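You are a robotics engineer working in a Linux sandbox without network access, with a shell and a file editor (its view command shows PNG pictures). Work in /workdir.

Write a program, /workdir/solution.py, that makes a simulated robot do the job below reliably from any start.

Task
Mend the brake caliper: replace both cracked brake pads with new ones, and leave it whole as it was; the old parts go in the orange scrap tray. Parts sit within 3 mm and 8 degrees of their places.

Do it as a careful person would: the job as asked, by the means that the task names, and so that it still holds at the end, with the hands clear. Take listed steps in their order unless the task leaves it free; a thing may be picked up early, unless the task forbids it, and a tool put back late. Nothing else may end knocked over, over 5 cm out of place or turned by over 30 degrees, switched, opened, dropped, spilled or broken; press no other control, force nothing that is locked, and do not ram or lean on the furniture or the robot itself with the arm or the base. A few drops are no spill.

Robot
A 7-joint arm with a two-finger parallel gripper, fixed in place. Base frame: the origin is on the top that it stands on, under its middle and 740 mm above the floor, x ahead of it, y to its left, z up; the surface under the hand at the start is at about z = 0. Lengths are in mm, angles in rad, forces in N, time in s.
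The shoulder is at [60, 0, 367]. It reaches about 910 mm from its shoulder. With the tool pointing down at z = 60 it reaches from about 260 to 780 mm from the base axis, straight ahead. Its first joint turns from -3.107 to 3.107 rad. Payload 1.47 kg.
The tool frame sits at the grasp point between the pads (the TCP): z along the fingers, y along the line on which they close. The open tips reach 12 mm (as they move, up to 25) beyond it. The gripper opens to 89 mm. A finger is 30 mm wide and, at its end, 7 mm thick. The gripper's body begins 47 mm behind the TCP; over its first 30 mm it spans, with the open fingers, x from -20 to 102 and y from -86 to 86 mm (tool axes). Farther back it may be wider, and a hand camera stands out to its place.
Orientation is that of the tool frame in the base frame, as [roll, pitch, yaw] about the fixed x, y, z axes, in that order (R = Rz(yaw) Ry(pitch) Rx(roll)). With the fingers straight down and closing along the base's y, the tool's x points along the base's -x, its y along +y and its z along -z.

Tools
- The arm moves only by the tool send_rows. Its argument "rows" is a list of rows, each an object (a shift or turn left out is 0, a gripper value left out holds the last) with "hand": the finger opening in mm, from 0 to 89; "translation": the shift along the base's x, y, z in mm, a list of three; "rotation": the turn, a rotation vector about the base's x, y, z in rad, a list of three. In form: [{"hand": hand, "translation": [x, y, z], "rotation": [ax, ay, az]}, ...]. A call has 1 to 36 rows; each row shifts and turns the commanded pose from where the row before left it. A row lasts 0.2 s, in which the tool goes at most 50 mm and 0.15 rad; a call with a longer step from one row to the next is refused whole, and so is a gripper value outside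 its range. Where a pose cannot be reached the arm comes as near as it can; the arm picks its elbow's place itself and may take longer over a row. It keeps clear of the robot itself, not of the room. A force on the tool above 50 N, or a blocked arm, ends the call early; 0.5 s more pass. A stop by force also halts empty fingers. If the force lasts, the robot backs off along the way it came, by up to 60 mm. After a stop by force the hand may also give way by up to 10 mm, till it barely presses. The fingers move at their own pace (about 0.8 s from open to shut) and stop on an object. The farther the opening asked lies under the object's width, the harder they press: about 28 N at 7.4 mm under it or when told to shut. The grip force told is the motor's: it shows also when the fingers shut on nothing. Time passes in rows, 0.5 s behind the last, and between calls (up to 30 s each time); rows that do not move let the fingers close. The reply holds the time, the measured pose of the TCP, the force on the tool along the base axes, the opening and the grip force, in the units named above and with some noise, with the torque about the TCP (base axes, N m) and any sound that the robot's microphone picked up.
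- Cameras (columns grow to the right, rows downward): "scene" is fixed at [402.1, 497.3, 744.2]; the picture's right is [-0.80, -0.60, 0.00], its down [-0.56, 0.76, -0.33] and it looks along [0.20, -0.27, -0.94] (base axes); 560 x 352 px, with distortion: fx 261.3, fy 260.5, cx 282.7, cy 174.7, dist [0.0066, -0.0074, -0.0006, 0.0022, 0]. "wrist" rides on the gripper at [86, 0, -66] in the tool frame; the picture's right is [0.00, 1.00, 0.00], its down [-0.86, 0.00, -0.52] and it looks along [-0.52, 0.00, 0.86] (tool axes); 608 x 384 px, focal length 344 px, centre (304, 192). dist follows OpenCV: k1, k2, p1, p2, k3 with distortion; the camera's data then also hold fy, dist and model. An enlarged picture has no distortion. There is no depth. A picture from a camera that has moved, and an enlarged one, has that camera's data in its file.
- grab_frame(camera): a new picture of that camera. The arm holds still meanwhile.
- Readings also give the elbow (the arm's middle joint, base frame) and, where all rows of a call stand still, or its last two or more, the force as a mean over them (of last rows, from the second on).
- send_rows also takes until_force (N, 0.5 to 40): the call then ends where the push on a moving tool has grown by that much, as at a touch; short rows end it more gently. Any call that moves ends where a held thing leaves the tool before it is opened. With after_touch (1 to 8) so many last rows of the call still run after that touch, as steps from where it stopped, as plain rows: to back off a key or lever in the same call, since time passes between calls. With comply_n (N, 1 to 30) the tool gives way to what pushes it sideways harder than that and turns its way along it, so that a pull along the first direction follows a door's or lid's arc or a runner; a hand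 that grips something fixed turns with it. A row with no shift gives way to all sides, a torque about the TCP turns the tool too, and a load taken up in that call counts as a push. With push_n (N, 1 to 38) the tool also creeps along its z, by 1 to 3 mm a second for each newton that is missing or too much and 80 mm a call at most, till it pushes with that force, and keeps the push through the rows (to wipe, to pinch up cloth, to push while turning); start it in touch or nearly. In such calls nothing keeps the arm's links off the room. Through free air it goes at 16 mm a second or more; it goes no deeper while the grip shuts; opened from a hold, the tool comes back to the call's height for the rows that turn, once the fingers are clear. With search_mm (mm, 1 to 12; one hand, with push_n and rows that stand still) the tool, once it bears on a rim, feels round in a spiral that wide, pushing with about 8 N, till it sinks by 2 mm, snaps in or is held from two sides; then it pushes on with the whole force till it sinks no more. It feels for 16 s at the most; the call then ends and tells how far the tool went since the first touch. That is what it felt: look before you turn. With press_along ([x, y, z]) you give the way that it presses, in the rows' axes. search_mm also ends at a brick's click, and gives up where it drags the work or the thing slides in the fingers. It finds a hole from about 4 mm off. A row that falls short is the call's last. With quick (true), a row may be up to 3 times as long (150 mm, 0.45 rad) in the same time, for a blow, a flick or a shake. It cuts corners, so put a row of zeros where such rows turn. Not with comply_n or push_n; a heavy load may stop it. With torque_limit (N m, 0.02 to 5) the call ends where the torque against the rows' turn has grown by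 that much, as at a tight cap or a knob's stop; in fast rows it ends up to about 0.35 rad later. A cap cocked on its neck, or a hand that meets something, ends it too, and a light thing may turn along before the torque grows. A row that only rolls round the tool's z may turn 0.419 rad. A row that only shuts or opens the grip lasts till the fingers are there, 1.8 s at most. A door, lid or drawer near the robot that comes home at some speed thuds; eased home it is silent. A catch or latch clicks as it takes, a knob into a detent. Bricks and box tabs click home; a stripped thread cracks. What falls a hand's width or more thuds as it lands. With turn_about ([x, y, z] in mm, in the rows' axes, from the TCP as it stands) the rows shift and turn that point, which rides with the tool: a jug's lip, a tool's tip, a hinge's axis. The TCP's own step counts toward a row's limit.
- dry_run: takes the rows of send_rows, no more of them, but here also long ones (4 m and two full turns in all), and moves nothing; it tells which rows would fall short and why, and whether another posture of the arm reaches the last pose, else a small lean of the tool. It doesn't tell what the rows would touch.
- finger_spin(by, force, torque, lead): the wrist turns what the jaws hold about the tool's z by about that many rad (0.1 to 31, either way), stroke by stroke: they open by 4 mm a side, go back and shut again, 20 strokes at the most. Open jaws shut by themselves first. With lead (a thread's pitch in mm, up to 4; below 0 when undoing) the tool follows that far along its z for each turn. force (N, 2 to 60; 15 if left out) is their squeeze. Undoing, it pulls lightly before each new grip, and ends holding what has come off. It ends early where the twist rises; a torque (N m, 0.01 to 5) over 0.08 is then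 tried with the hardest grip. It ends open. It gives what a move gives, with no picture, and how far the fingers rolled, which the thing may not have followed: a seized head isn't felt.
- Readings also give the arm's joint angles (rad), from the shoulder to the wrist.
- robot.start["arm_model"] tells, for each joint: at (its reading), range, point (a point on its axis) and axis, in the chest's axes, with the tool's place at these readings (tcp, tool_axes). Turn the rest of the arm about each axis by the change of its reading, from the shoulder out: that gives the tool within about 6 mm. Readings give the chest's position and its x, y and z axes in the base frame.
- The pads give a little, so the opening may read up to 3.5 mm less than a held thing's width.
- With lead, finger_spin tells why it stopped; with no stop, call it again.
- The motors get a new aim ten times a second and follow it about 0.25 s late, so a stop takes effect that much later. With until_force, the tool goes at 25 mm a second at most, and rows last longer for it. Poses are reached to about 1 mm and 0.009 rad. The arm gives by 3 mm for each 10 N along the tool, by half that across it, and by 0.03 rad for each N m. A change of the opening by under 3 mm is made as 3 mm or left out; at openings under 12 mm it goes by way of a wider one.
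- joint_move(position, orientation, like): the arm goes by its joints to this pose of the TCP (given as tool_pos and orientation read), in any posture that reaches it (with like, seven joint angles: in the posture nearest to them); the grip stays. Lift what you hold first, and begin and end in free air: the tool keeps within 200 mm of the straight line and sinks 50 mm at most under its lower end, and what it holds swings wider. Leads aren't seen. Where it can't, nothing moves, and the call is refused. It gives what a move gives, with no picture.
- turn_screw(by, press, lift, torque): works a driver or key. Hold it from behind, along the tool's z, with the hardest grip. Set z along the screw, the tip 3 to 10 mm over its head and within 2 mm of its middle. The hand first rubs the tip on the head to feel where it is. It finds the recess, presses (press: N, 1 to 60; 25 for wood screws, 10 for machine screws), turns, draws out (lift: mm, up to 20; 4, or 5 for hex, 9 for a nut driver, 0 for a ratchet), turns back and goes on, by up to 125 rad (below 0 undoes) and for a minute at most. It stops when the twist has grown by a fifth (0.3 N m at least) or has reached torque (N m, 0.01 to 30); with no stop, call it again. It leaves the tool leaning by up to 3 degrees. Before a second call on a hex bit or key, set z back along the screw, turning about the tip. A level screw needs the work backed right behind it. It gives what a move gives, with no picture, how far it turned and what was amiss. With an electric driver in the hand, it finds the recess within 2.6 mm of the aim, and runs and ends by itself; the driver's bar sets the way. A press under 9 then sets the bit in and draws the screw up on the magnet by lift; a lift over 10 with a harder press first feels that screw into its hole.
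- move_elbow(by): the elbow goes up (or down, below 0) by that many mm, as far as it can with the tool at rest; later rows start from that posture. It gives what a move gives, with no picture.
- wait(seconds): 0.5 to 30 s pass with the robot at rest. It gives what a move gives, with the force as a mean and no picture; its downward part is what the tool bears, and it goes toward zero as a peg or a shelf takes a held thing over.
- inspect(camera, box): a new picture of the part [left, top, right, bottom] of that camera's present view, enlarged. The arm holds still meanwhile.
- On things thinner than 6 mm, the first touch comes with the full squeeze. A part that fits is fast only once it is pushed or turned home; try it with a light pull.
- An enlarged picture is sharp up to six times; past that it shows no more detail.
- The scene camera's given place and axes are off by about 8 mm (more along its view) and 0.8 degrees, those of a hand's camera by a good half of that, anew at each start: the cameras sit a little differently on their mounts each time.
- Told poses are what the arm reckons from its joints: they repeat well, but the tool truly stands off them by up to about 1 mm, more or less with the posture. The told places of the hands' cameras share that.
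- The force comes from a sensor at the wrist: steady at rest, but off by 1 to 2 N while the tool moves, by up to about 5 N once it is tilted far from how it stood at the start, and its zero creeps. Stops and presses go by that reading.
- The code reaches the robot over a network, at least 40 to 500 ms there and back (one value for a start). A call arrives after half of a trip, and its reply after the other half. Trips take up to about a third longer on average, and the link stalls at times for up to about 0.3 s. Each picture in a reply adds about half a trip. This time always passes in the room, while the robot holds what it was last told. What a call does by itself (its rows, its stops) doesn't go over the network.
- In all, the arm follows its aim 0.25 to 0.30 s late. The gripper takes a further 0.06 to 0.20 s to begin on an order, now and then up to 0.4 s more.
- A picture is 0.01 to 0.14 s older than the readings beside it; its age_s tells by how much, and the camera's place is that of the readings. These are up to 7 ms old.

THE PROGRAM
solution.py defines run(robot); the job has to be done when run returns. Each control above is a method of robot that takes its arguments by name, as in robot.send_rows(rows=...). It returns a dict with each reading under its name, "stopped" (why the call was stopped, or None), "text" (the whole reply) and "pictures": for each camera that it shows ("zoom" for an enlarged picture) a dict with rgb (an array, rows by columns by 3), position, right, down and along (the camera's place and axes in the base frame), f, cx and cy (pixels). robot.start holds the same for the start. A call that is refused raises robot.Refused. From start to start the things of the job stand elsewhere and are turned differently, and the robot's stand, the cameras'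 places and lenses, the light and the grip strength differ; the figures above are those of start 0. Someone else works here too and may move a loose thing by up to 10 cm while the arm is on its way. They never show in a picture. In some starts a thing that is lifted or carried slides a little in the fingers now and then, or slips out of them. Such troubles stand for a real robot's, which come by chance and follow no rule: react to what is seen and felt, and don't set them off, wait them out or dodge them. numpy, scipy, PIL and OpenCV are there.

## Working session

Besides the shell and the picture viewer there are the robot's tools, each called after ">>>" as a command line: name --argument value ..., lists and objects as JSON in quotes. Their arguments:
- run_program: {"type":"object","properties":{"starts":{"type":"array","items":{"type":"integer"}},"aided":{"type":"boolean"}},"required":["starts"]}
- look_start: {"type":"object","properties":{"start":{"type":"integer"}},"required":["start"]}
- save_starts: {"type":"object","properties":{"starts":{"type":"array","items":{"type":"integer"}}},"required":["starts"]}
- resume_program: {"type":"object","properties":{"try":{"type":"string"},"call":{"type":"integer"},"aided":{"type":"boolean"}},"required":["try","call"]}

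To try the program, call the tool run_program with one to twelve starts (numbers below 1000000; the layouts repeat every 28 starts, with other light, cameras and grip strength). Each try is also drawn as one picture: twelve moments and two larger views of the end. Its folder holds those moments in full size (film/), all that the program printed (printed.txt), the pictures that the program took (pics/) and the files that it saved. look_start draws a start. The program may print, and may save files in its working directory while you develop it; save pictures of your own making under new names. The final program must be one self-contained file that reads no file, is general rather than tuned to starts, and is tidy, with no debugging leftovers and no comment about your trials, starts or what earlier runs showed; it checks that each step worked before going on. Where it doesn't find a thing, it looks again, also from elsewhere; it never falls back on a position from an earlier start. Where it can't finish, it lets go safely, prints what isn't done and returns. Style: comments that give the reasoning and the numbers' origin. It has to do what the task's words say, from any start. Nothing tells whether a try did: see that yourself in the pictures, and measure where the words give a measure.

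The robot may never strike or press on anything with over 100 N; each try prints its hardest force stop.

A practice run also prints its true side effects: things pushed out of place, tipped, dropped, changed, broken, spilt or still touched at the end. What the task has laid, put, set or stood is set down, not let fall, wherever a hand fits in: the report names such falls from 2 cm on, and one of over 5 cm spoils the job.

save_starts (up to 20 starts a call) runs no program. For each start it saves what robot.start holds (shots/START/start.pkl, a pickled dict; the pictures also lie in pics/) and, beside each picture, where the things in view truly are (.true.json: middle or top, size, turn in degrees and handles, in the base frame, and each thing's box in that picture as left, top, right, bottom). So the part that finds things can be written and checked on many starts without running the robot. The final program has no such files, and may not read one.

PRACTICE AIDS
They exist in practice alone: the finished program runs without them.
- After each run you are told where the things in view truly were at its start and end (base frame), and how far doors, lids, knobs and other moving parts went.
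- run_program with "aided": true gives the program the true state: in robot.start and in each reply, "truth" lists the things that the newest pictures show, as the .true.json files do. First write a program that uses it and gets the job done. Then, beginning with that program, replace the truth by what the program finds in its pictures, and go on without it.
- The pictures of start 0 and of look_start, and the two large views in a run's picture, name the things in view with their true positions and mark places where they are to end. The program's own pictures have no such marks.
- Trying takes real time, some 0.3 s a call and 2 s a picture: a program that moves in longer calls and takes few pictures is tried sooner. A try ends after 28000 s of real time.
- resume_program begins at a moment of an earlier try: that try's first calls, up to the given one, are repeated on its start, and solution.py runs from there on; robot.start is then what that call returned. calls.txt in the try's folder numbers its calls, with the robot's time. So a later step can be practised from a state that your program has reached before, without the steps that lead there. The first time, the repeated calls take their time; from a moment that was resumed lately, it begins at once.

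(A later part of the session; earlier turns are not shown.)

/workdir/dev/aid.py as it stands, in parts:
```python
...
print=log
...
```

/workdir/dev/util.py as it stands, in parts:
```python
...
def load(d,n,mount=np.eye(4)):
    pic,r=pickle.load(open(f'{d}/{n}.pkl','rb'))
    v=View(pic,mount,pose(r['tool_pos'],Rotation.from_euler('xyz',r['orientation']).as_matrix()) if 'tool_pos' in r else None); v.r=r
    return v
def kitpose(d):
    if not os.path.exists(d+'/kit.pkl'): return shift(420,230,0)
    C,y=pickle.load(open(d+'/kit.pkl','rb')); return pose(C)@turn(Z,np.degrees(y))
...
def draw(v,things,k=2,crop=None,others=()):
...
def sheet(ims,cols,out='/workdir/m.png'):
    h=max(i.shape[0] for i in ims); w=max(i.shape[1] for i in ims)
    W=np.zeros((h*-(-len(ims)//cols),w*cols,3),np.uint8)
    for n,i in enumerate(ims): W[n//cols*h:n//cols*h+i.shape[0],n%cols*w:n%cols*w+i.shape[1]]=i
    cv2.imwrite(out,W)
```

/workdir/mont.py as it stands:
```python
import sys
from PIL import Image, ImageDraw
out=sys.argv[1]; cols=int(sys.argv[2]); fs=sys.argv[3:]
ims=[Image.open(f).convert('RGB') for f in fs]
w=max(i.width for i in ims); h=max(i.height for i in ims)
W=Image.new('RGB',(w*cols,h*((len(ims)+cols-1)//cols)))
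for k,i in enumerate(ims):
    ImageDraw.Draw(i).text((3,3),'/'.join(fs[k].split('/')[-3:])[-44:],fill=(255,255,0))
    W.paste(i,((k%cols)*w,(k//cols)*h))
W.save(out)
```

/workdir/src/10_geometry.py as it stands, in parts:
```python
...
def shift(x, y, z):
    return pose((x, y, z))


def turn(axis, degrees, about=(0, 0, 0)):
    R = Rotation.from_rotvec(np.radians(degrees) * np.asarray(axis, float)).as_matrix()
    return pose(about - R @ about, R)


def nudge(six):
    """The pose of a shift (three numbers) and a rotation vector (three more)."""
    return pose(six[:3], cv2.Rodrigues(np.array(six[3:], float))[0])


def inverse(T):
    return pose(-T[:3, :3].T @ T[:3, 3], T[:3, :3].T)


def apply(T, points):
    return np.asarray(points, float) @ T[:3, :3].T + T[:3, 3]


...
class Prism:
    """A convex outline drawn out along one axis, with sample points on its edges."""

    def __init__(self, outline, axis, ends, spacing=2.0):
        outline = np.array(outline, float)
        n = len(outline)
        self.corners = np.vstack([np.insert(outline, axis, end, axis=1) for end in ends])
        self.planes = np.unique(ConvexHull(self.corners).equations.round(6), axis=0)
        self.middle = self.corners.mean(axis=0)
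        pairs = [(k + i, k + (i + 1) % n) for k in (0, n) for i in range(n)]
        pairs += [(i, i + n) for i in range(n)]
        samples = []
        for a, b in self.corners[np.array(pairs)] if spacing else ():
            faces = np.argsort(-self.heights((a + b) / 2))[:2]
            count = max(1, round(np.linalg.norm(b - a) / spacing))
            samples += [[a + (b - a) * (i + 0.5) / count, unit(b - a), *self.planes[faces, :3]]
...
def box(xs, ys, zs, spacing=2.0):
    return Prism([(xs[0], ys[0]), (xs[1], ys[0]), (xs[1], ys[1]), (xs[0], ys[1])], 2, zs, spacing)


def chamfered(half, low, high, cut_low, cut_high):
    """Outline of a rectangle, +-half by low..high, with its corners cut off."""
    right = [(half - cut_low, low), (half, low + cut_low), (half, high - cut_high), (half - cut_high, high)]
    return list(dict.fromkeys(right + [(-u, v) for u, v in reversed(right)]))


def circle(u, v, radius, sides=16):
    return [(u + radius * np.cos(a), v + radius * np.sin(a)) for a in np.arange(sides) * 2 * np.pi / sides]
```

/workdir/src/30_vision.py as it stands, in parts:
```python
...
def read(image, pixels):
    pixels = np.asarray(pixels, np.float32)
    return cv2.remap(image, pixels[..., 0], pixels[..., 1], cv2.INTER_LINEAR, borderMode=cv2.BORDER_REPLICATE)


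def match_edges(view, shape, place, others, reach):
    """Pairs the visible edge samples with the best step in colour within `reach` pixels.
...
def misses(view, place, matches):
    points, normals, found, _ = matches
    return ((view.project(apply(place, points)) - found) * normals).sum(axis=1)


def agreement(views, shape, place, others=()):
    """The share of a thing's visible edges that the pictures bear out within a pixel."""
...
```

```bash
cd /workdir && python dev/m2.py | tail -25; ls runs/005_start1 runs/010_start0; nproc
```

```text
14 [-1.24 -4.07  0.56 -0.25  0.08  0.23  0.77] [2.3  3.41 4.15 0.26 0.27 0.46 0.12]
18 [-0.95 -4.68 -3.   -0.41  0.1   0.22  0.7 ] [2.05 3.13 4.74 0.35 0.3  0.46 0.12]
20 [-0.43 -2.4  -2.96 -0.27  0.04  0.2   0.72] [2.47 3.9  5.4  0.38 0.32 0.5  0.13]
[[ -2.43  -6.8   -1.28  -0.54   0.     0.28   0.93]
 [ -1.27  -1.94  -0.36  -0.28   0.08   0.44   0.94]
 [ -2.21   1.43  -5.21  -0.27   0.15  -0.51   0.6 ]
 [ -0.5   -1.24  -3.7   -0.08  -0.29   0.97   0.87]
 [  4.2   -2.86  -6.29  -1.13  -0.35  -0.35   0.67]
 [  1.26  -7.86  -7.34  -0.95   0.21  -0.     0.7 ]
 [  1.26  -8.93   1.83  -0.51  -0.35   0.54   0.6 ]
 [  3.01  -4.55   7.03   0.18  -0.68  -0.71   0.55]
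 [ -0.36   1.72 -11.78  -0.15  -0.     0.32   0.85]
 [ -5.03  -1.72 -10.65   0.05   0.5    0.83   0.74]
 [  1.71   3.83   3.66  -0.02   0.27   0.11   0.85]
 [ -1.66  -6.46  -2.21  -0.43   0.13  -0.21   0.65]]
[-0.79  1.1   6.98 -0.07  0.18 -0.06] 0.8401585204755614
[[0.0004, -0.856, -0.5169, 86.6999], [1.0, 0.0003, 0.0003, -0.2909], [-0.0002, -0.5169, 0.856, -66.6998]]
[[0.0002, -0.856, -0.517, 86.3997], [1.0, 0.0004, -0.0003, 0.5785], [0.0005, -0.517, 0.856, -66.9998]]
[[-0.0005, -0.8555, -0.5178, 86.5001], [1.0, -0.0001, -0.0007, -0.2251], [0.0006, -0.5178, 0.8555, -66.9001]]
[[0.0007, -0.856, -0.517, 86.3342], [1.0, 0.0006, 0.0005, 0.2023], [-0.0001, -0.517, 0.856, -66.8274]]
runs/005_start1:
c0.pkl
c0.png
c0b.pkl
c0b.png
c0bz2.pkl
c0bz2.png
c0z2.pkl
c0z2.png
c1.pkl
c1.png
c1z2.pkl
c1z2.png
c2.pkl
c2.png
c2z2.pkl
c2z2.png
c3.pkl
c3.png
c3b.pkl
c3b.png
c3bz2.pkl
c3bz2.png
c3bz4.pkl
c3bz4.png
c3z2.pkl
c3z2.png
calls.txt
film
film.png
leaf.pkl
leaf.png
leafz.pkl
leafz.png
pics
printed.txt
r0.pkl
r0.png
r0b.pkl
r0b.png
r0bz2.pkl
r0bz2.png
r0z2.pkl
r0z2.png
r1.pkl
r1.png
r1z2.pkl
r1z2.png
r2.pkl
r2.png
r2z2.pkl
r2z2.png
r3.pkl
r3.png
r3z2.pkl
r3z2.png
solution.py

runs/010_start0:
away.pkl
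away.png
cal0.pkl
cal0.png
cal1.pkl
cal1.png
cal2.pkl
cal2.png
calls.txt
calz0.pkl
calz0.png
calz1.pkl
calz1.png
calz2.pkl
calz2.png
close.pkl
close.png
end.pkl
end.png
film
film.png
kit.pkl
log.txt
low-1.pkl
low-1.png
low1.pkl
low1.png
new-1.pkl
new-1.png
new1.pkl
new1.png
old-1.pkl
old-1.png
old1.pkl
old1.png
parked.pkl
parked.png
pics
pre-1.pkl
pre-1.png
pre1.pkl
pre1.png
printed.txt
rack-1.pkl
rack-1.png
rack1.pkl
rack1.png
solution.py
survey.pkl
survey.png
tray-1.pkl
tray-1.png
tray1.pkl
tray1.png
2
```

View /workdir/m.png

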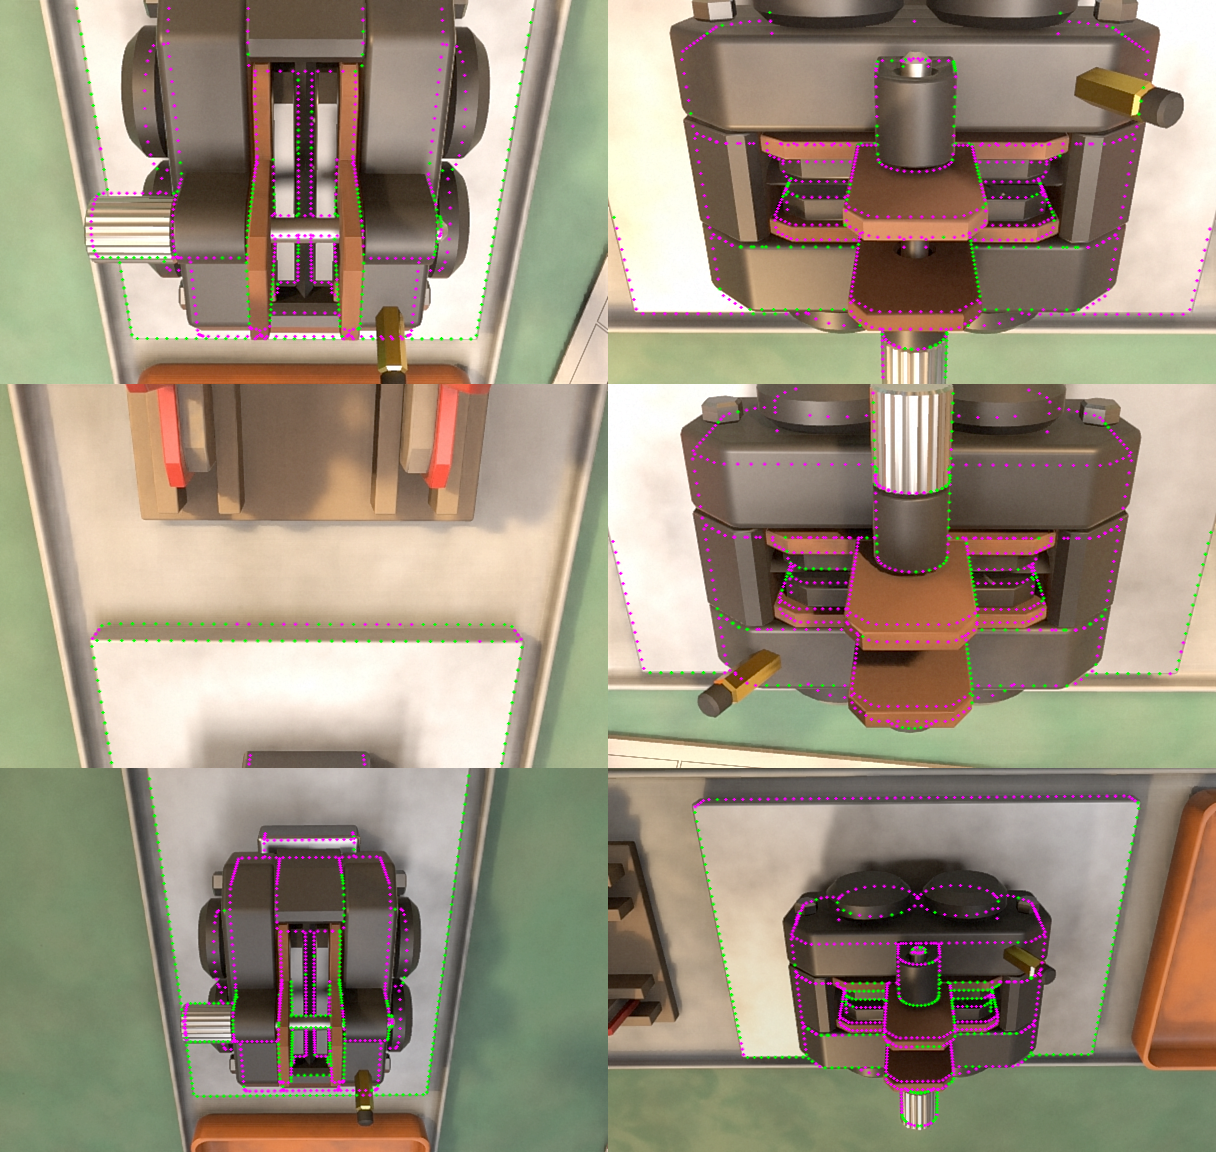

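```bash
cd /workdir && python mont.py m.png 2 runs/005_start1/{c0z2,c2z2,c3bz2,c3bz4,r1z2,r2z2}.png
```

```text
(no output)
```

View /workdir/m.png

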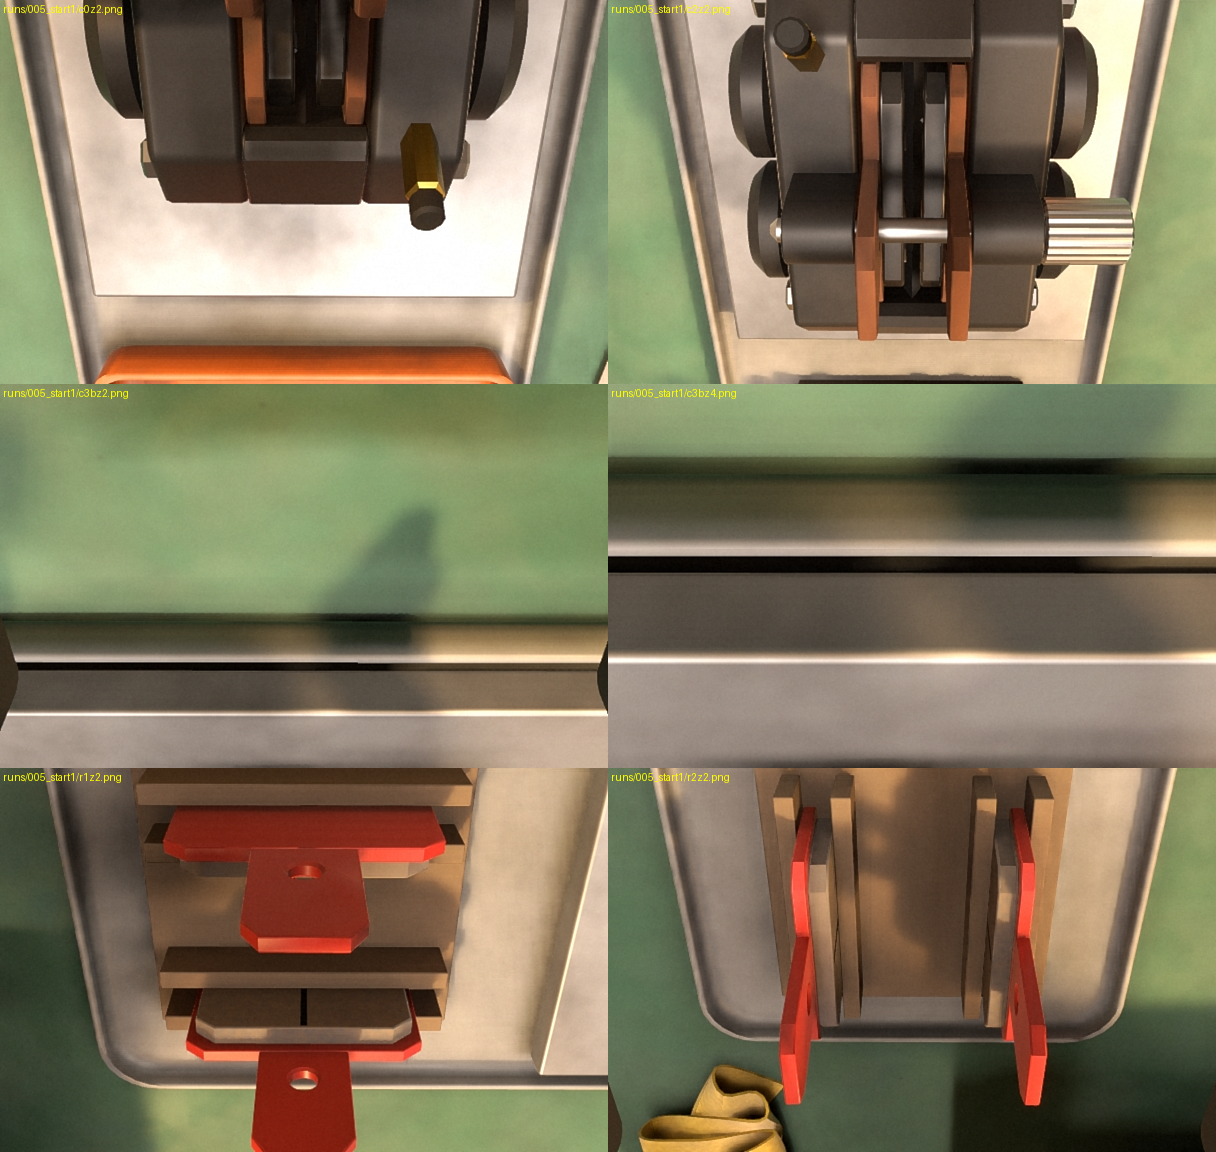

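```bash
cd /workdir && cat > dev/m3.py <<'EOF'
exec(open('/workdir/dev/util.py').read())
from scipy.spatial import cKDTree
P=dict(pz=17,px=100,py=70,hx=56,h0=30,h1=80,hc=9,hcl=9,y0=13,y1=36,er=8,ey=31,e0=13,cx=20,cz=55,cr=19,cy=46,bx=36,dx=60,dy=20,dz=30,
  pw=35,ph=40,pc=5,tw=13,tc=5,th=80,lw=32,l0=3,l1=37,lc=4,lt=8,bt=2,hr=8,hl=-31,sr=2.5)
def cal(P):
    g=type('o',(),P)
    S=[box((-g.px,g.px),(-g.py,g.py),(4,g.pz),4),box((-g.dx,g.dx),(-g.dy,g.dy),(g.pz,g.dz),3)]
    for s in (-1,1):
        S+=[Prism(chamfered(g.hx,g.h0,g.h1,g.hcl,g.hc),1,(s*g.y0,s*g.y1),3),
            Prism([(s*g.bx,g.h0),(s*(g.hx-g.hcl),g.h0),(s*g.hx,g.h0+g.hcl),(s*g.hx,g.h1-g.hc),(s*(g.hx-g.hc),g.h1),(s*g.bx,g.h1)],1,(-g.y0,g.y0),3),
            Prism(circle(0,90,g.er)[:9]+[(-g.er,g.h1),(g.er,g.h1)],1,(s*g.e0,s*g.ey))]
        S+=[Prism(circle(t*g.cx,g.cz,g.cr,24),1,(s*g.y1,s*g.cy),4) for t in(-1,1)]
    return S
def pad(P):
    g=type('o',(),P)
    return [Prism(chamfered(g.pw,0,g.ph,g.pc,g.pc),1,(-g.bt,g.bt)),Prism(chamfered(g.tw,g.ph,g.th,0,g.tc),1,(-g.bt,g.bt)),Prism(chamfered(g.lw,g.l0,g.l1,g.lc,g.lc),1,(g.bt,g.lt))]
def pin(P):
    g=type('o',(),P)
    return [Prism(circle(0,0,g.hr),1,(-50,g.hl)),Prism(circle(0,0,g.sr),1,(g.hl,33))]
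pts=lambda S: np.concatenate([p.samples[:,0] for p in S])
def bundle(P,free,runs,reaches,verbose=True):
    """runs: list of dict(views=[(view,[thing idx])], things=[[builder,place,leeway,moved]], moved=mount moved)"""
    for reach in reaches:
        shapes={}
        for r in runs:
            for b,*_ in r['things']:
                if b not in shapes:
                    S=b(P); p0=pts(S); D=[]
                    for k in free:
                        for e in (1e-4,-1e-4):
                            p1=pts(b({**P,k:P[k]+e}))
                            if p1.shape==p0.shape: D.append((p1-p0)/e); break
                        else: D.append(0*p0)
                    shapes[b]=(S,cKDTree(p0),np.array(D).reshape(len(free),len(p0),3))
        n=len(free); off=[]
        for r in runs: off.append(n); n+=6+6*len(r['things'])
        H=np.zeros((n,n)); g=np.zeros(n); H[:len(free),:len(free)]+=np.eye(len(free))*2
        ok=[]
        for r,o in zip(runs,off):
            st=1/np.square(np.concatenate([MOUNT_LEEWAY]+[t[2] for t in r['things']])); mv=r.setdefault('moved',np.zeros(len(st)))
            i=np.arange(o,o+len(st)); H[i,i]+=st*10; g[i]+=st*mv*10
            for v,idx in r['views']:
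                for j in idx:
                    b,place,_=r['things'][j]; S,tree,D=shapes[b]
                    m=match_edges(v,S,place,[(shapes[r['things'][k][0]][0],r['things'][k][1]) for k in idx if k!=j],reach)
                    if not len(m[0]): continue
                    points,normals,_,clear=m; miss=misses(v,place,m); ic=inverse(v.camera)@place; p=apply(ic,points)
                    across=normals*v.focal/p[:,2:]; bc=np.column_stack([across,-(across*p[:,:2]).sum(1)/p[:,2]]); bt=bc@ic[:3,:3]
                    J=np.hstack([np.einsum('kni,ni->nk',D[:,tree.query(points)[1]],bt),-bc,-np.cross(p,bc),bt,np.cross(points,bt)])
                    w=clear*(1-(miss/reach)**2).clip(min=0)**2
                    i=np.r_[np.arange(len(free)),o+np.arange(6),o+6+6*j+np.arange(6)].astype(int)
                    H[np.ix_(i,i)]+=J.T@(J*w[:,None]); g[i]+=J.T@(miss*w); ok.extend(clear&(abs(miss)<1))
        d=-np.linalg.solve(H,g)
        for k,x in zip(free,d): P[k]+=x
        for r,o in zip(runs,off):
            r['moved']+=d[o:o+len(r['moved'])]
            for v,_ in r['views']: v.mount=v.mount@nudge(d[o:o+6])
            for j,t in enumerate(r['things']): t[1]=t[1]@nudge(d[o+6+6*j:o+12+6*j])
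        if verbose: print(reach,round(np.mean(ok),3),flush=True)
def mk(d,names):
    K=kitpose(d)
    L=(1,1,.3,.02,.005,.005)
    return dict(d=d,K=K,views=[(load(d,n),[0,1,2,3]) for n in names],things=[[cal,K,(.7,.7,.7,.001,.001,.001)],[pad,K@shift(0,-10,38),L],[pad,K@turn(Z,180)@shift(0,-10,38),L],[pin,K@shift(0,0,90),(.7,.7,.7,.002,.002,.002)]])
if __name__=='__main__':
    for k in P: P[k]+=np.random.rand()*1e-2
    r=mk('/workdir/runs/005_start1',('c0','c0b','c1','c2','c3','r0','c0z2','c0bz2','c1z2','c2z2','c3z2','r0z2'))
    vs=[v for v,_ in r['views']]; S=cal(P)
    fit(vs[:6],S[:1],r['K'],[1e-3]*3+[1e-6]*3,[(S[1:],r['K'])],(12,8,6,4,3,2,2),True)
    for v in vs: v.mount=vs[0].mount
    free=[k for k in P if k not in('px','py','th','pw')]
    bundle(P,free,[r],(8,8,8,6,6,6,4,4,4,3,3,3,2,2,2))
    print({k:round(v,1) for k,v in P.items()}); print(r['moved'].reshape(-1,6))
    pickle.dump(P,open('/workdir/dev/P.pkl','wb'))
    th=[(b(P),p) for b,p,_ in r['things']]
    sheet([draw(v,th,1) for v in vs[6:]],2)
EOF
time python dev/m3.py
```

```text
8 0.325
8 0.484
8 0.519
6 0.551
6 0.563
6 0.575
4 0.613
4 0.629
4 0.647
3 0.671
3 0.677
3 0.68
2 0.7
2 0.699
2 0.7
{'pz': np.float64(15.2), 'px': 100.0, 'py': 70.0, 'hx': np.float64(53.4), 'h0': np.float64(32.6), 'h1': np.float64(78.7), 'hc': np.float64(10.4), 'hcl': np.float64(2.3), 'y0': np.float64(12.9), 'y1': np.float64(34.5), 'er': np.float64(7.9), 'ey': np.float64(30.7), 'e0': np.float64(13.6), 'cx': np.float64(20.5), 'cz': np.float64(53.3), 'cr': np.float64(16.4), 'cy': np.float64(45.1), 'bx': np.float64(35.4), 'dx': np.float64(60.9), 'dy': np.float64(20.5), 'dz': np.float64(39.5), 'pw': 35.0, 'ph': np.float64(39.4), 'pc': np.float64(5.2), 'tw': np.float64(12.9), 'tc': np.float64(4.4), 'th': 80.0, 'lw': np.float64(32.4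), 'l0': np.float64(5.0), 'l1': np.float64(36.5), 'lc': np.float64(5.4), 'lt': np.float64(7.6), 'bt': np.float64(2.0), 'hr': np.float64(7.8), 'hl': np.float64(-29.8), 'sr': np.float64(2.5)}
[[ 0.19  2.15  2.33  0.01 -0.   -0.  ]
 [ 0.08  0.03  0.01 -0.    0.   -0.  ]
 [ 0.09 -0.87  0.16 -0.02 -0.   -0.  ]
 [-0.1  -1.14  0.03 -0.02  0.    0.  ]
 [ 0.05 -0.12 -1.07 -0.   -0.   -0.  ]]
real	0m24.292s
user	0m24.243s
sys	0m0.144s
```

View /workdir/m.png

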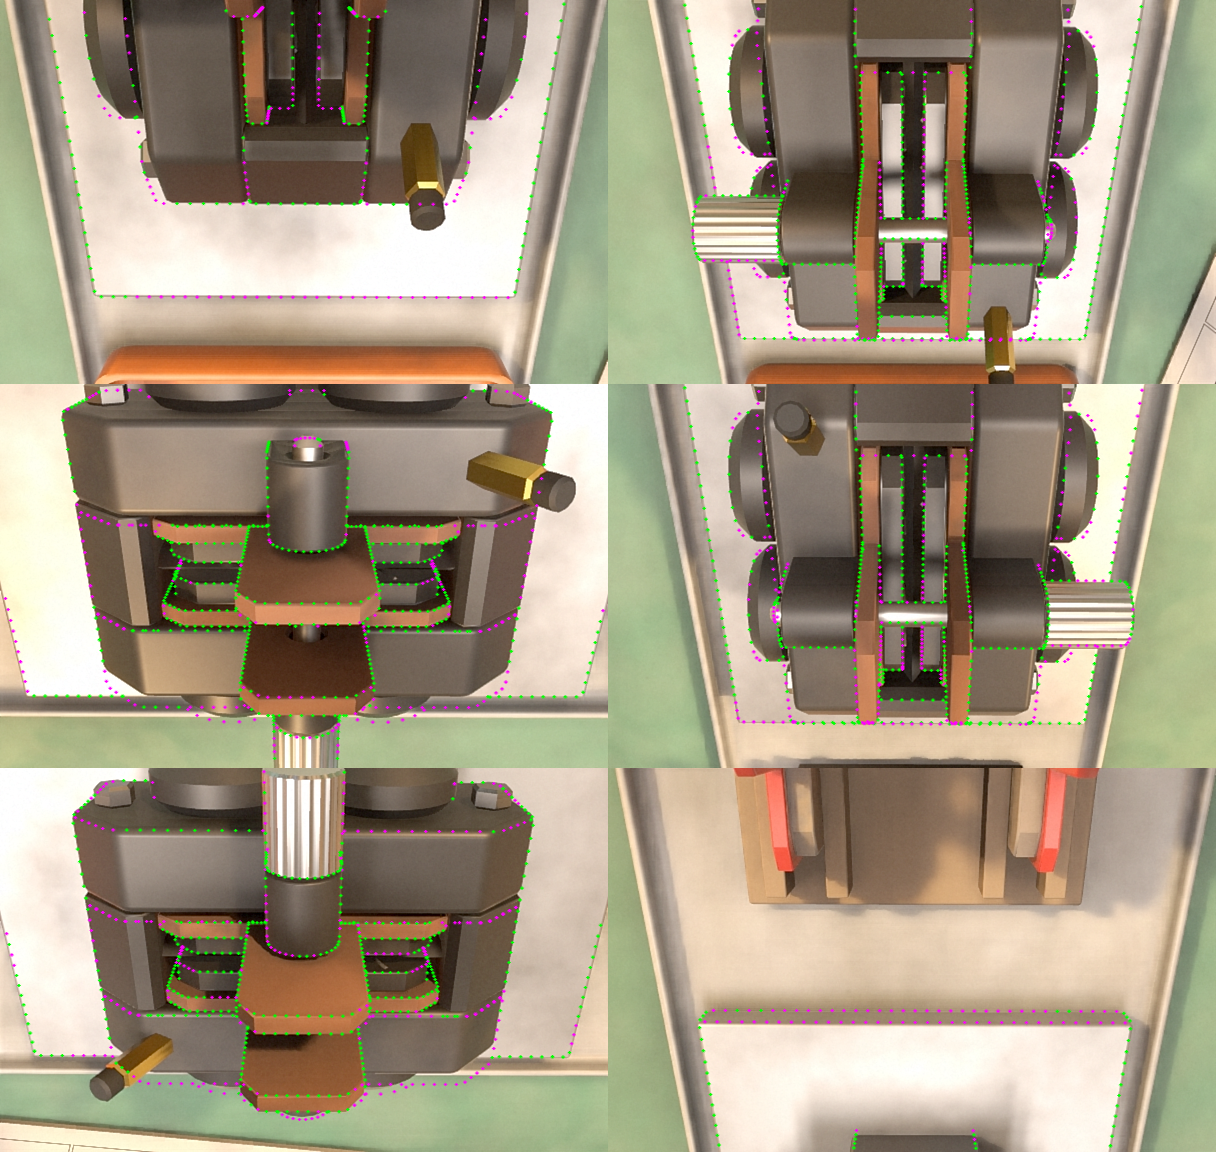

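```bash
cd /workdir && python - <<'EOF'
s=open('src/10_geometry.py').read()
s=s.replace('''    """A convex outline drawn out along one axis, with sample points on its edges."""

    def __init__(self, outline, axis, ends, spacing=2.0):
        outline = np.array(outline, float)
        n = len(outline)
        self.corners = np.vstack([np.insert(outline, axis, end, axis=1) for end in ends])
''','''    """A convex outline drawn out along one axis (tapering to `far`), with points on its edges."""

    def __init__(self, outline, axis, ends, spacing=2.0, far=None):
        n = len(outline)
        self.corners = np.vstack([np.insert(np.array(rim, float), axis, end, axis=1)
                                  for rim, end in zip((outline, far or outline), ends)])
''')
open('src/10_geometry.py','w').write(s)
EOF
cat > dev/m4.py <<'EOF'
exec(open('/workdir/dev/m3.py').read().split("if __name__")[0])
P=pickle.load(open('/workdir/dev/P.pkl','rb'))
P.update(pz=16,y1=32,yb=34.5,bv=2,hcl=8,h0=30,h1=79.5,cy=42,cb=46,cr=17.5,cq=14,cx=20,hx=53.5,dx=56,dy=20,dz=30)
def cal(P):
    g=type('o',(),P)
    S=[box((-g.px,g.px),(-g.py,g.py),(4,g.pz),4),box((-g.dx,g.dx),(-g.dy,g.dy),(g.pz,g.dz),3)]
    for s in (-1,1):
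        o=chamfered(g.hx,g.h0,g.h1,g.hcl,g.hc)
        S+=[Prism(o,1,(s*g.y0,s*g.y1),3),Prism(o,1,(s*g.y1,s*g.yb),3,chamfered(g.hx-g.bv,g.h0+g.bv,g.h1-g.bv,g.hcl-.6*g.bv,g.hc-.6*g.bv)),
            Prism([(s*g.bx,g.h0),(s*(g.hx-g.hcl),g.h0),(s*g.hx,g.h0+g.hcl),(s*g.hx,g.h1-g.hc),(s*(g.hx-g.hc),g.h1),(s*g.bx,g.h1)],1,(-g.y0,g.y0),3),
            Prism(circle(0,90,g.er)[:9]+[(-g.er,g.h1),(g.er,g.h1)],1,(s*g.e0,s*g.ey))]
        for t in (-1,1):
            c=circle(t*g.cx,g.cz,g.cr,24)
            S+=[Prism(c,1,(s*g.yb,s*g.cy),4),Prism(c,1,(s*g.cy,s*g.cb),4,circle(t*g.cx,g.cz,g.cq,24))]
    return S
if __name__=='__main__':
    for k in P: P[k]+=np.random.rand()*1e-2
    r=mk('/workdir/runs/005_start1',('c0','c0b','c1','c2','c3','r0','c0z2','c0bz2','c1z2','c2z2','c3z2','r0z2'))
    for v,_ in r['views']: v.mount=nudge([.2,2.1,2.3,.005,0,0])
    free=[k for k in P if k not in('px','py','th','pw')]
    bundle(P,[],[r],(6,4,4),0)
    bundle(P,free,[r],(6,6,4,4,4,3,3,3,2,2,2))
    print({k:round(float(v),1) for k,v in P.items()}); print(r['moved'].reshape(-1,6))
    runs=[r]; S=cal(P)
    full=S+[p for p in S[:0]]
    for d in sorted(glob.glob('/workdir/runs/010_start*')):
        q=mk(d,('cal0','cal1','cal2','close','calz0','calz1','calz2')); vs=[v for v,_ in q['views']]
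        fit(vs[:3],S,q['K'],[1e-3]*3+[1e-6]*3,[(b(P),p) for b,p,_ in q['things'][1:]],(14,10,8,6,4,3,2),True)
        for v in vs: v.mount=vs[0].mount
        print(d,six(v.mount),agreement(vs,S,q['K']),flush=True); runs.append(q)
    bundle(P,free,runs,(4,4,3,3,2,2,2,2))
    print({k:round(float(v),1) for k,v in P.items()})
    for q in runs: print(six(q['views'][0][0].mount),q['moved'][6:9],q['moved'][12:15],q['moved'][18:21],q['moved'][24:27])
    pickle.dump(P,open('/workdir/dev/P2.pkl','wb'))
    pickle.dump({q['d']:q['views'][0][0].mount for q in runs},open('/workdir/dev/mounts.pkl','wb'))
    sheet([draw(q['views'][k][0],[(b(P),p) for b,p,_ in q['things']],1) for q,k in zip(runs,(8,4,5,6,3,4))],2)
EOF
time python dev/m4.py
```

```text
6 0.282
6 0.39
4 0.552
4 0.623
4 0.646
3 0.682
3 0.693
3 0.702
2 0.733
2 0.742
2 0.751
{'pz': 15.5, 'px': 100.0, 'py': 70.0, 'hx': 55.6, 'h0': 28.6, 'h1': 76.3, 'hc': 14.2, 'hcl': 9.5, 'y0': 13.5, 'y1': 32.4, 'er': 8.0, 'ey': 30.4, 'e0': 13.7, 'cx': 20.1, 'cz': 52.3, 'cr': 17.5, 'cy': 42.5, 'bx': 35.7, 'dx': 54.2, 'dy': 22.6, 'dz': 28.8, 'pw': 35.0, 'ph': 39.4, 'pc': 5.2, 'tw': 12.9, 'tc': 4.5, 'th': 80.0, 'lw': 32.6, 'l0': 6.1, 'l1': 36.4, 'lc': 5.6, 'lt': 7.7, 'bt': 2.0, 'hr': 7.9, 'hl': -29.8, 'sr': 2.5, 'yb': 34.8, 'bv': 4.2, 'cb': 46.6, 'cq': 13.0}
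[[-0.68 -0.7   8.99  0.    0.   -0.  ]
 [ 0.1   0.07  0.23 -0.    0.   -0.  ]
 [ 0.07 -0.87  0.15 -0.02  0.   -0.  ]
 [-0.1  -1.2   0.   -0.02  0.    0.  ]
 [ 0.07 -0.29 -0.98 -0.   -0.   -0.  ]]
/workdir/runs/010_start0 [-0.89 -4.41  3.03  0.19 -0.25  0.11] 0.664373862027109
/workdir/runs/010_start10 [-0.92 -0.75  3.84  0.26  0.03  0.38] 0.66693662684754
/workdir/runs/010_start11 [-1.4   3.85 -0.17  0.46  0.03 -0.56] 0.5370257658754312
/workdir/runs/010_start12 [ 2.41 -0.33  0.4   0.41 -0.78  0.68] 0.6147308781869688
/workdir/runs/010_start13 [ 4.38  5.7  -0.55  0.49 -0.4  -0.17] 0.5147843942505134
/workdir/runs/010_start14 [ 0.8  -0.5  -3.76  0.63  0.27  0.04] 0.4395648670427075
/workdir/runs/010_start4 [-2.36  1.39 -9.04  0.17 -0.47  0.46] 0.5962157809983897
/workdir/runs/010_start5 [ 4.75  3.94 -3.62  0.56 -0.18 -0.26] 0.5465775617658971
/workdir/runs/010_start6 [-0.42  4.99 -7.49  0.75  0.03  0.25] 0.5811412383650344
/workdir/runs/010_start7 [-0.6  -1.19 -5.83  0.5  -0.24  0.49] 0.5305135951661631
/workdir/runs/010_start8 [ 2.87  4.03  8.24  0.41  0.08 -0.  ] 0.6042395554640873
/workdir/runs/010_start9 [-0.51  0.52  3.1   0.98 -0.08 -0.11] 0.5463562753036437
4 0.58
4 0.723
3 0.783
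3 0.792
2 0.814
2 0.819
2 0.823
2 0.824
{'pz': 15.6, 'px': 100.0, 'py': 70.0, 'hx': 55.5, 'h0': 28.9, 'h1': 75.2, 'hc': 13.4, 'hcl': 9.1, 'y0': 13.6, 'y1': 32.9, 'er': 7.9, 'ey': 30.1, 'e0': 13.3, 'cx': 20.1, 'cz': 52.6, 'cr': 17.5, 'cy': 42.3, 'bx': 37.9, 'dx': 52.1, 'dy': 21.9, 'dz': 26.2, 'pw': 35.0, 'ph': 39.5, 'pc': 4.9, 'tw': 12.8, 'tc': 4.6, 'th': 80.0, 'lw': 32.4, 'l0': 15.3, 'l1': 36.8, 'lc': 5.5, 'lt': 7.7, 'bt': 2.1, 'hr': 8.0, 'hl': -30.7, 'sr': 2.3, 'yb': 34.5, 'bv': 2.8, 'cb': 46.3, 'cq': 13.4}
[-0.44  1.24 11.77  0.34  0.11 -0.12] [0.06 0.07 0.14] [ 0.09 -0.83  0.12] [-0.08 -1.15 -0.01] [ 0.1   0.13 -0.62]
[-1.   -5.53  4.16 -0.09 -0.23  0.09] [-0.08 -0.05  0.13] [-0.08 -0.88  0.03] [ 0.1  -0.98  0.05] [-0.07 -0.06 -0.53]
[-1.11 -1.73  4.9   0.02  0.08  0.38] [0.07 0.06 0.1 ] [ 0.03 -0.78  0.02] [-0.04 -1.11  0.07] [ 0.17 -0.01 -0.6 ]
[-1.78  2.26 -0.11  0.08  0.18 -0.46] [ 0.72 -0.64  0.04] [ 0.61 -1.5   0.  ] [-0.64 -0.45  0.07] [ 0.64 -0.58 -0.47]
[ 1.67 -1.26  1.46  0.2  -0.65  0.72] [-0.47  0.06  0.16] [-0.56 -0.73 -0.01] [ 0.57 -1.1   0.09] [-0.42 -0.04 -0.54]
[ 4.54  4.05 -0.4   0.12 -0.39 -0.1 ] [ 0.72 -0.44  0.08] [ 0.54 -1.22 -0.09] [-0.62 -0.47  0.11] [ 0.64 -0.25 -0.23]
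[ 1.79 -0.66 -2.1   0.5   0.06  0.07] [-0.17 -1.07 -0.01] [-0.16 -1.88 -0.01] [ 0.12 -0.04  0.09] [-0.17 -0.91 -0.37]
[-2.33  0.46 -8.27 -0.06 -0.51  0.44] [-0.59 -0.37  0.13] [-0.57 -1.21 -0.03] [ 0.56 -0.66  0.1 ] [-0.52 -0.42 -0.51]
[ 4.28  1.88 -2.98  0.06 -0.05 -0.2 ] [ 0.42 -0.6   0.26] [ 0.31 -1.67  0.01] [-0.37 -0.44  0.02] [ 0.31 -0.65 -0.43]
[-0.7   3.05 -6.54  0.34  0.11  0.2 ] [0.22 0.46 0.16] [ 0.17 -0.37  0.01] [-0.17 -1.5   0.06] [ 0.23  0.28 -0.53]
[-1.61 -2.61 -5.26  0.21 -0.08  0.51] [-1.01 -0.26 -0.01] [-0.99 -0.98  0.01] [ 0.97 -0.87  0.11] [-0.91 -0.32 -0.62]
[ 3.27  2.96  8.55  0.15 -0.03  0.01] [-0.4   0.37  0.34] [-0.42 -0.68 -0.05] [ 0.35 -1.47  0.07] [-0.33  0.17 -0.4 ]
[-0.35 -0.54  3.69  0.7  -0.06 -0.18] [ 0.47 -0.46  0.3 ] [ 0.29 -1.22 -0.06] [-0.38 -0.48  0.05] [ 0.46 -0.32 -0.23]
real	0m58.818s
user	1m12.588s
sys	0m0.547s
```

View /workdir/m.png

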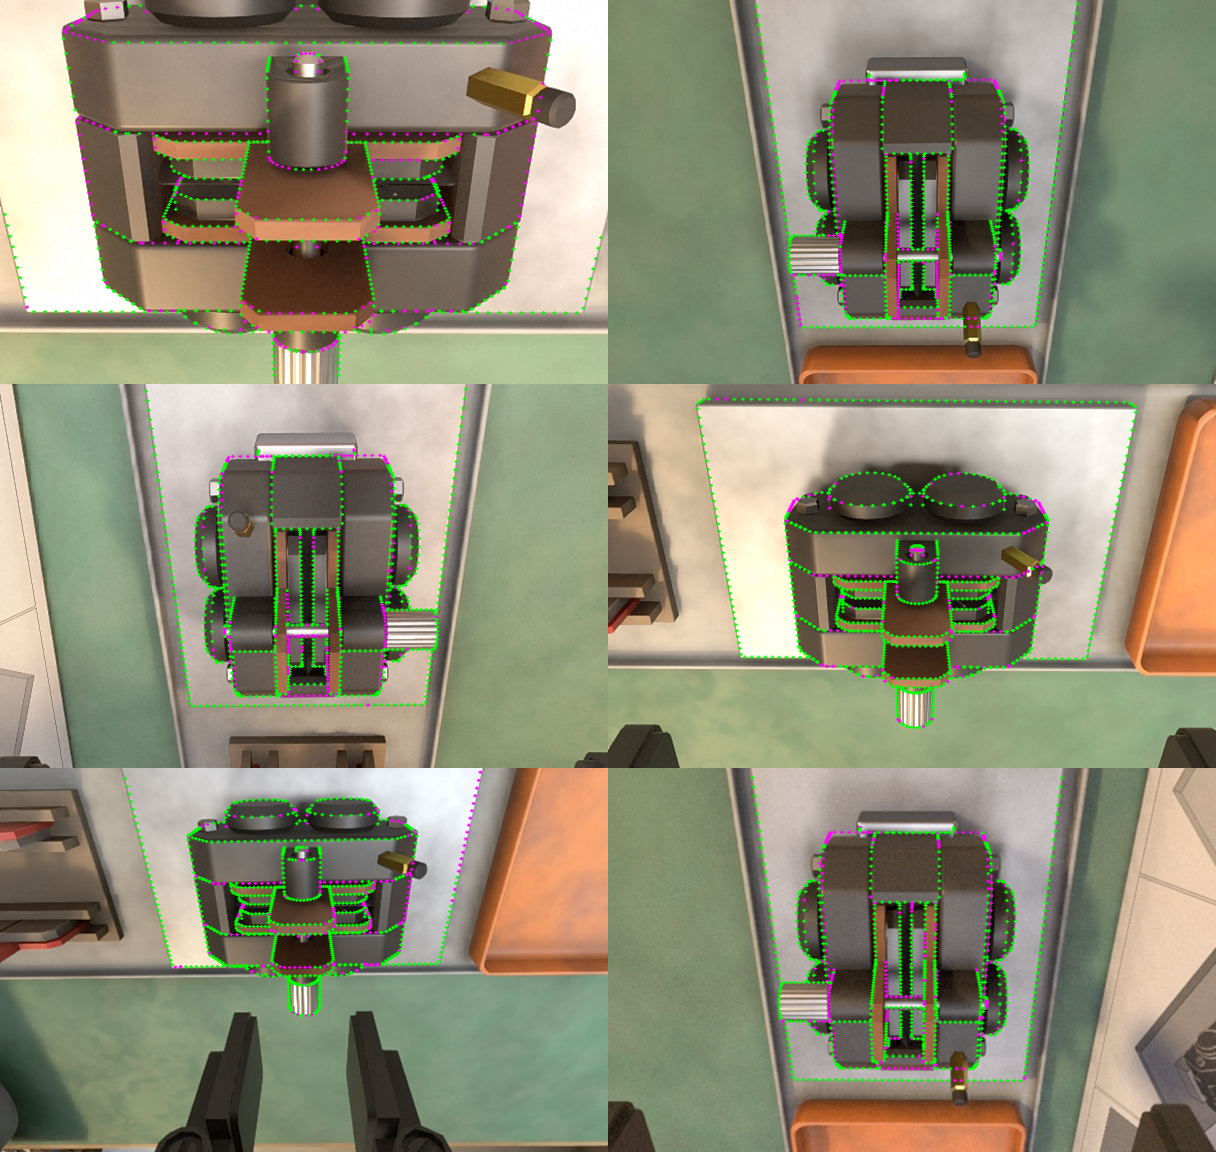

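```bash
cd /workdir && cat > dev/m5.py <<'EOF'
exec(open('/workdir/dev/m4.py').read().split("\nif __name__")[0])
P=pickle.load(open('/workdir/dev/P2.pkl','rb')); M=pickle.load(open('/workdir/dev/mounts.pkl','rb'))
P['l0']=3
for d in list(M)[:7]:
    out=[]
    for fs in (.98,.99,1,1.01,1.02):
        q=mk(d,('cal0','cal1','cal2','close','survey') if '010' in d else ('c0','c0b','c1','c2','c3','r0','r1'))
        for v,_ in q['views']: v.mount=M[d]@shift(0,0,-200*(fs-1)); v.focal=v.focal*fs
        q['things'][0][2]=(.7,.7,3,.001,.001,.001)
        q['views']=[(v,[0,1,2,3]) for v,_ in q['views']]
        for t in q['things'][1:]: t[2]=(1,1,3,.02,.005,.005)
        bundle(P,[],[q],(4,3,2,2,2),0)
        S=cal(P); e=[]
        for v,_ in q['views']:
            m=match_edges(v,S,q['things'][0][1],[(b(P),p) for b,p,_ in q['things'][1:]],2); e+=list(abs(misses(v,q['things'][0][1],m))[m[3]].clip(max=1))
        out.append('%.3f(%.1f)'%(np.mean(e),q['moved'][8]))
    print(d[-10:],out,flush=True)
EOF
time python dev/m5.py
cat > dev/m6.py <<'EOF'
exec(open('/workdir/dev/m4.py').read().split("\nif __name__")[0])
P=pickle.load(open('/workdir/dev/P2.pkl','rb')); M=pickle.load(open('/workdir/dev/mounts.pkl','rb'))
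P.update(l0=3.1,rx=50.01,ry=50.01,rz=12.01,wx=45.01,wz=28.01,w0=17,w1=22.5,w2=35,w3=41)
def rack(P):
    g=type('o',(),P)
    return [box((-g.rx,g.rx),(-g.ry,g.ry),(4,g.rz),3)]+[box((-g.wx,g.wx),(s*a,s*b),(g.rz,g.wz),3) for s in(-1,1) for a,b in((g.w0,g.w1),(g.w2,g.w3))]
runs=[]
for d in M:
    K=kitpose(d)@shift(-185,0,0); L=(1,2,.5,.04,.005,.01)
    runs.append(dict(d=d,views=[(load(d,n,M[d]),[0,1,2]) for n in (('rack-1',) if '010' in d else ('r0','r0b','r1','r2','r3','r0bz2','r1z2','r2z2','r3z2'))],
      things=[[rack,K,(1,1,.5,.001,.001,.001)],[pad,K@shift(0,-32.5,12)@turn(X,-2),L],[pad,K@turn(Z,180)@shift(0,-32.5,12)@turn(X,-2),L]]))
free='rx ry rz wx wz w0 w1 w2 w3'.split()
bundle(P,free,runs,(6,6,5,4,4,3,3))
free+='pw ph pc tw tc lw l0 l1 lc lt bt'.split()
bundle(P,free,runs,(3,3,2,2,2))
print({k:round(float(P[k]),1) for k in free})
for q in runs: print(q['moved'][6:9],q['moved'][12:16]*[1,1,1,57],q['moved'][18:22]*[1,1,1,57])
q=runs[0]
sheet([draw(q['views'][k][0],[(b(P),p) for b,p,_ in q['things']],1) for q,k in zip([q]*4+runs[1:3],(5,6,7,8,0,0))],2)
EOF
time python dev/m6.py
```

```text
005_start1 ['0.521(-0.0)', '0.527(-0.0)', '0.541(0.0)', '0.560(-0.0)', '0.575(0.0)']
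010_start0 ['0.466(2.0)', '0.432(1.5)', '0.452(1.2)', '0.509(1.0)', '0.559(0.7)']
10_start10 ['0.484(2.0)', '0.454(1.9)', '0.476(1.8)', '0.532(1.7)', '0.575(1.4)']
10_start11 ['0.460(1.4)', '0.434(1.4)', '0.460(1.5)', '0.518(1.6)', '0.570(1.5)']
10_start12 ['0.487(1.6)', '0.463(1.3)', '0.482(1.1)', '0.537(0.9)', '0.587(0.6)']
10_start13 ['0.555(2.1)', '0.527(1.6)', '0.529(1.4)', '0.553(1.3)', '0.602(1.2)']
10_start14 ['0.475(3.2)', '0.459(2.7)', '0.484(2.2)', '0.530(1.7)', '0.578(1.3)']
6 0.475
6 0.79
5 0.834
4 0.857
4 0.86
3 0.873
3 0.875
3 0.876
3 0.887
2 0.899
2 0.905
2 0.91
{'rx': 49.9, 'ry': 49.9, 'rz': 11.5, 'wx': 44.7, 'wz': 27.7, 'w0': 18.5, 'w1': 24.4, 'w2': 35.5, 'w3': 41.3, 'pw': 34.7, 'ph': 39.7, 'pc': 5.2, 'tw': 12.7, 'tc': 4.6, 'lw': 32.2, 'l0': -0.0, 'l1': 36.6, 'lc': 5.5, 'lt': 7.8, 'bt': 1.9}
[ 0.13  0.23 -0.11] [ 0.06 -0.28  0.02 -0.01] [-0.05 -0.79  0.07 -0.05]
[0.   0.05 0.04] [ 0.01 -0.43 -0.05 -0.07] [ 0.02 -0.44  0.01 -0.06]
[-0.04 -0.03  0.05] [ 0.06 -0.5  -0.03 -0.24] [ 0.01 -0.75 -0.01 -0.33]
[0.01 0.   0.04] [ 0.03 -0.57 -0.04 -0.12] [-0.   -0.61  0.01 -0.32]
[ 0.04 -0.03  0.05] [ 0.02 -0.42 -0.05  0.03] [ 0.09 -0.62  0.01 -0.34]
[-0.1  -0.08  0.03] [ 0.06 -0.22 -0.05  0.31] [-0.09 -0.56  0.03 -0.46]
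[-0.05 -0.04  0.05] [ 0.01 -0.36 -0.03  0.2 ] [-0.04 -0.42 -0.   -0.35]
[-0.02 -0.04  0.03] [ 0.02 -0.4  -0.03 -0.01] [ 0.03 -0.56  0.02 -0.27]
[0.03 0.01 0.02] [ 0.02 -0.67 -0.03 -0.27] [-0.   -0.66  0.02 -0.44]
[0.04 0.01 0.04] [ 0.04 -0.41 -0.04  0.  ] [ 0.07 -0.54  0.01 -0.33]
[ 0.01 -0.02  0.03] [ 0.02 -0.44 -0.03  0.02] [ 0.07 -0.53  0.01 -0.34]
[ 0.   -0.04  0.  ] [ 0.02 -0.39 -0.01  0.03] [ 0.04 -0.64  0.02 -0.37]
[ 0.01 -0.02  0.03] [ 0.05 -0.4  -0.05 -0.08] [ 0.03 -0.63  0.03 -0.47]
real	0m30.241s
user	0m30.263s
sys	0m0.086s

real	0m4.906s
user	0m5.014s
sys	0m0.084s
```

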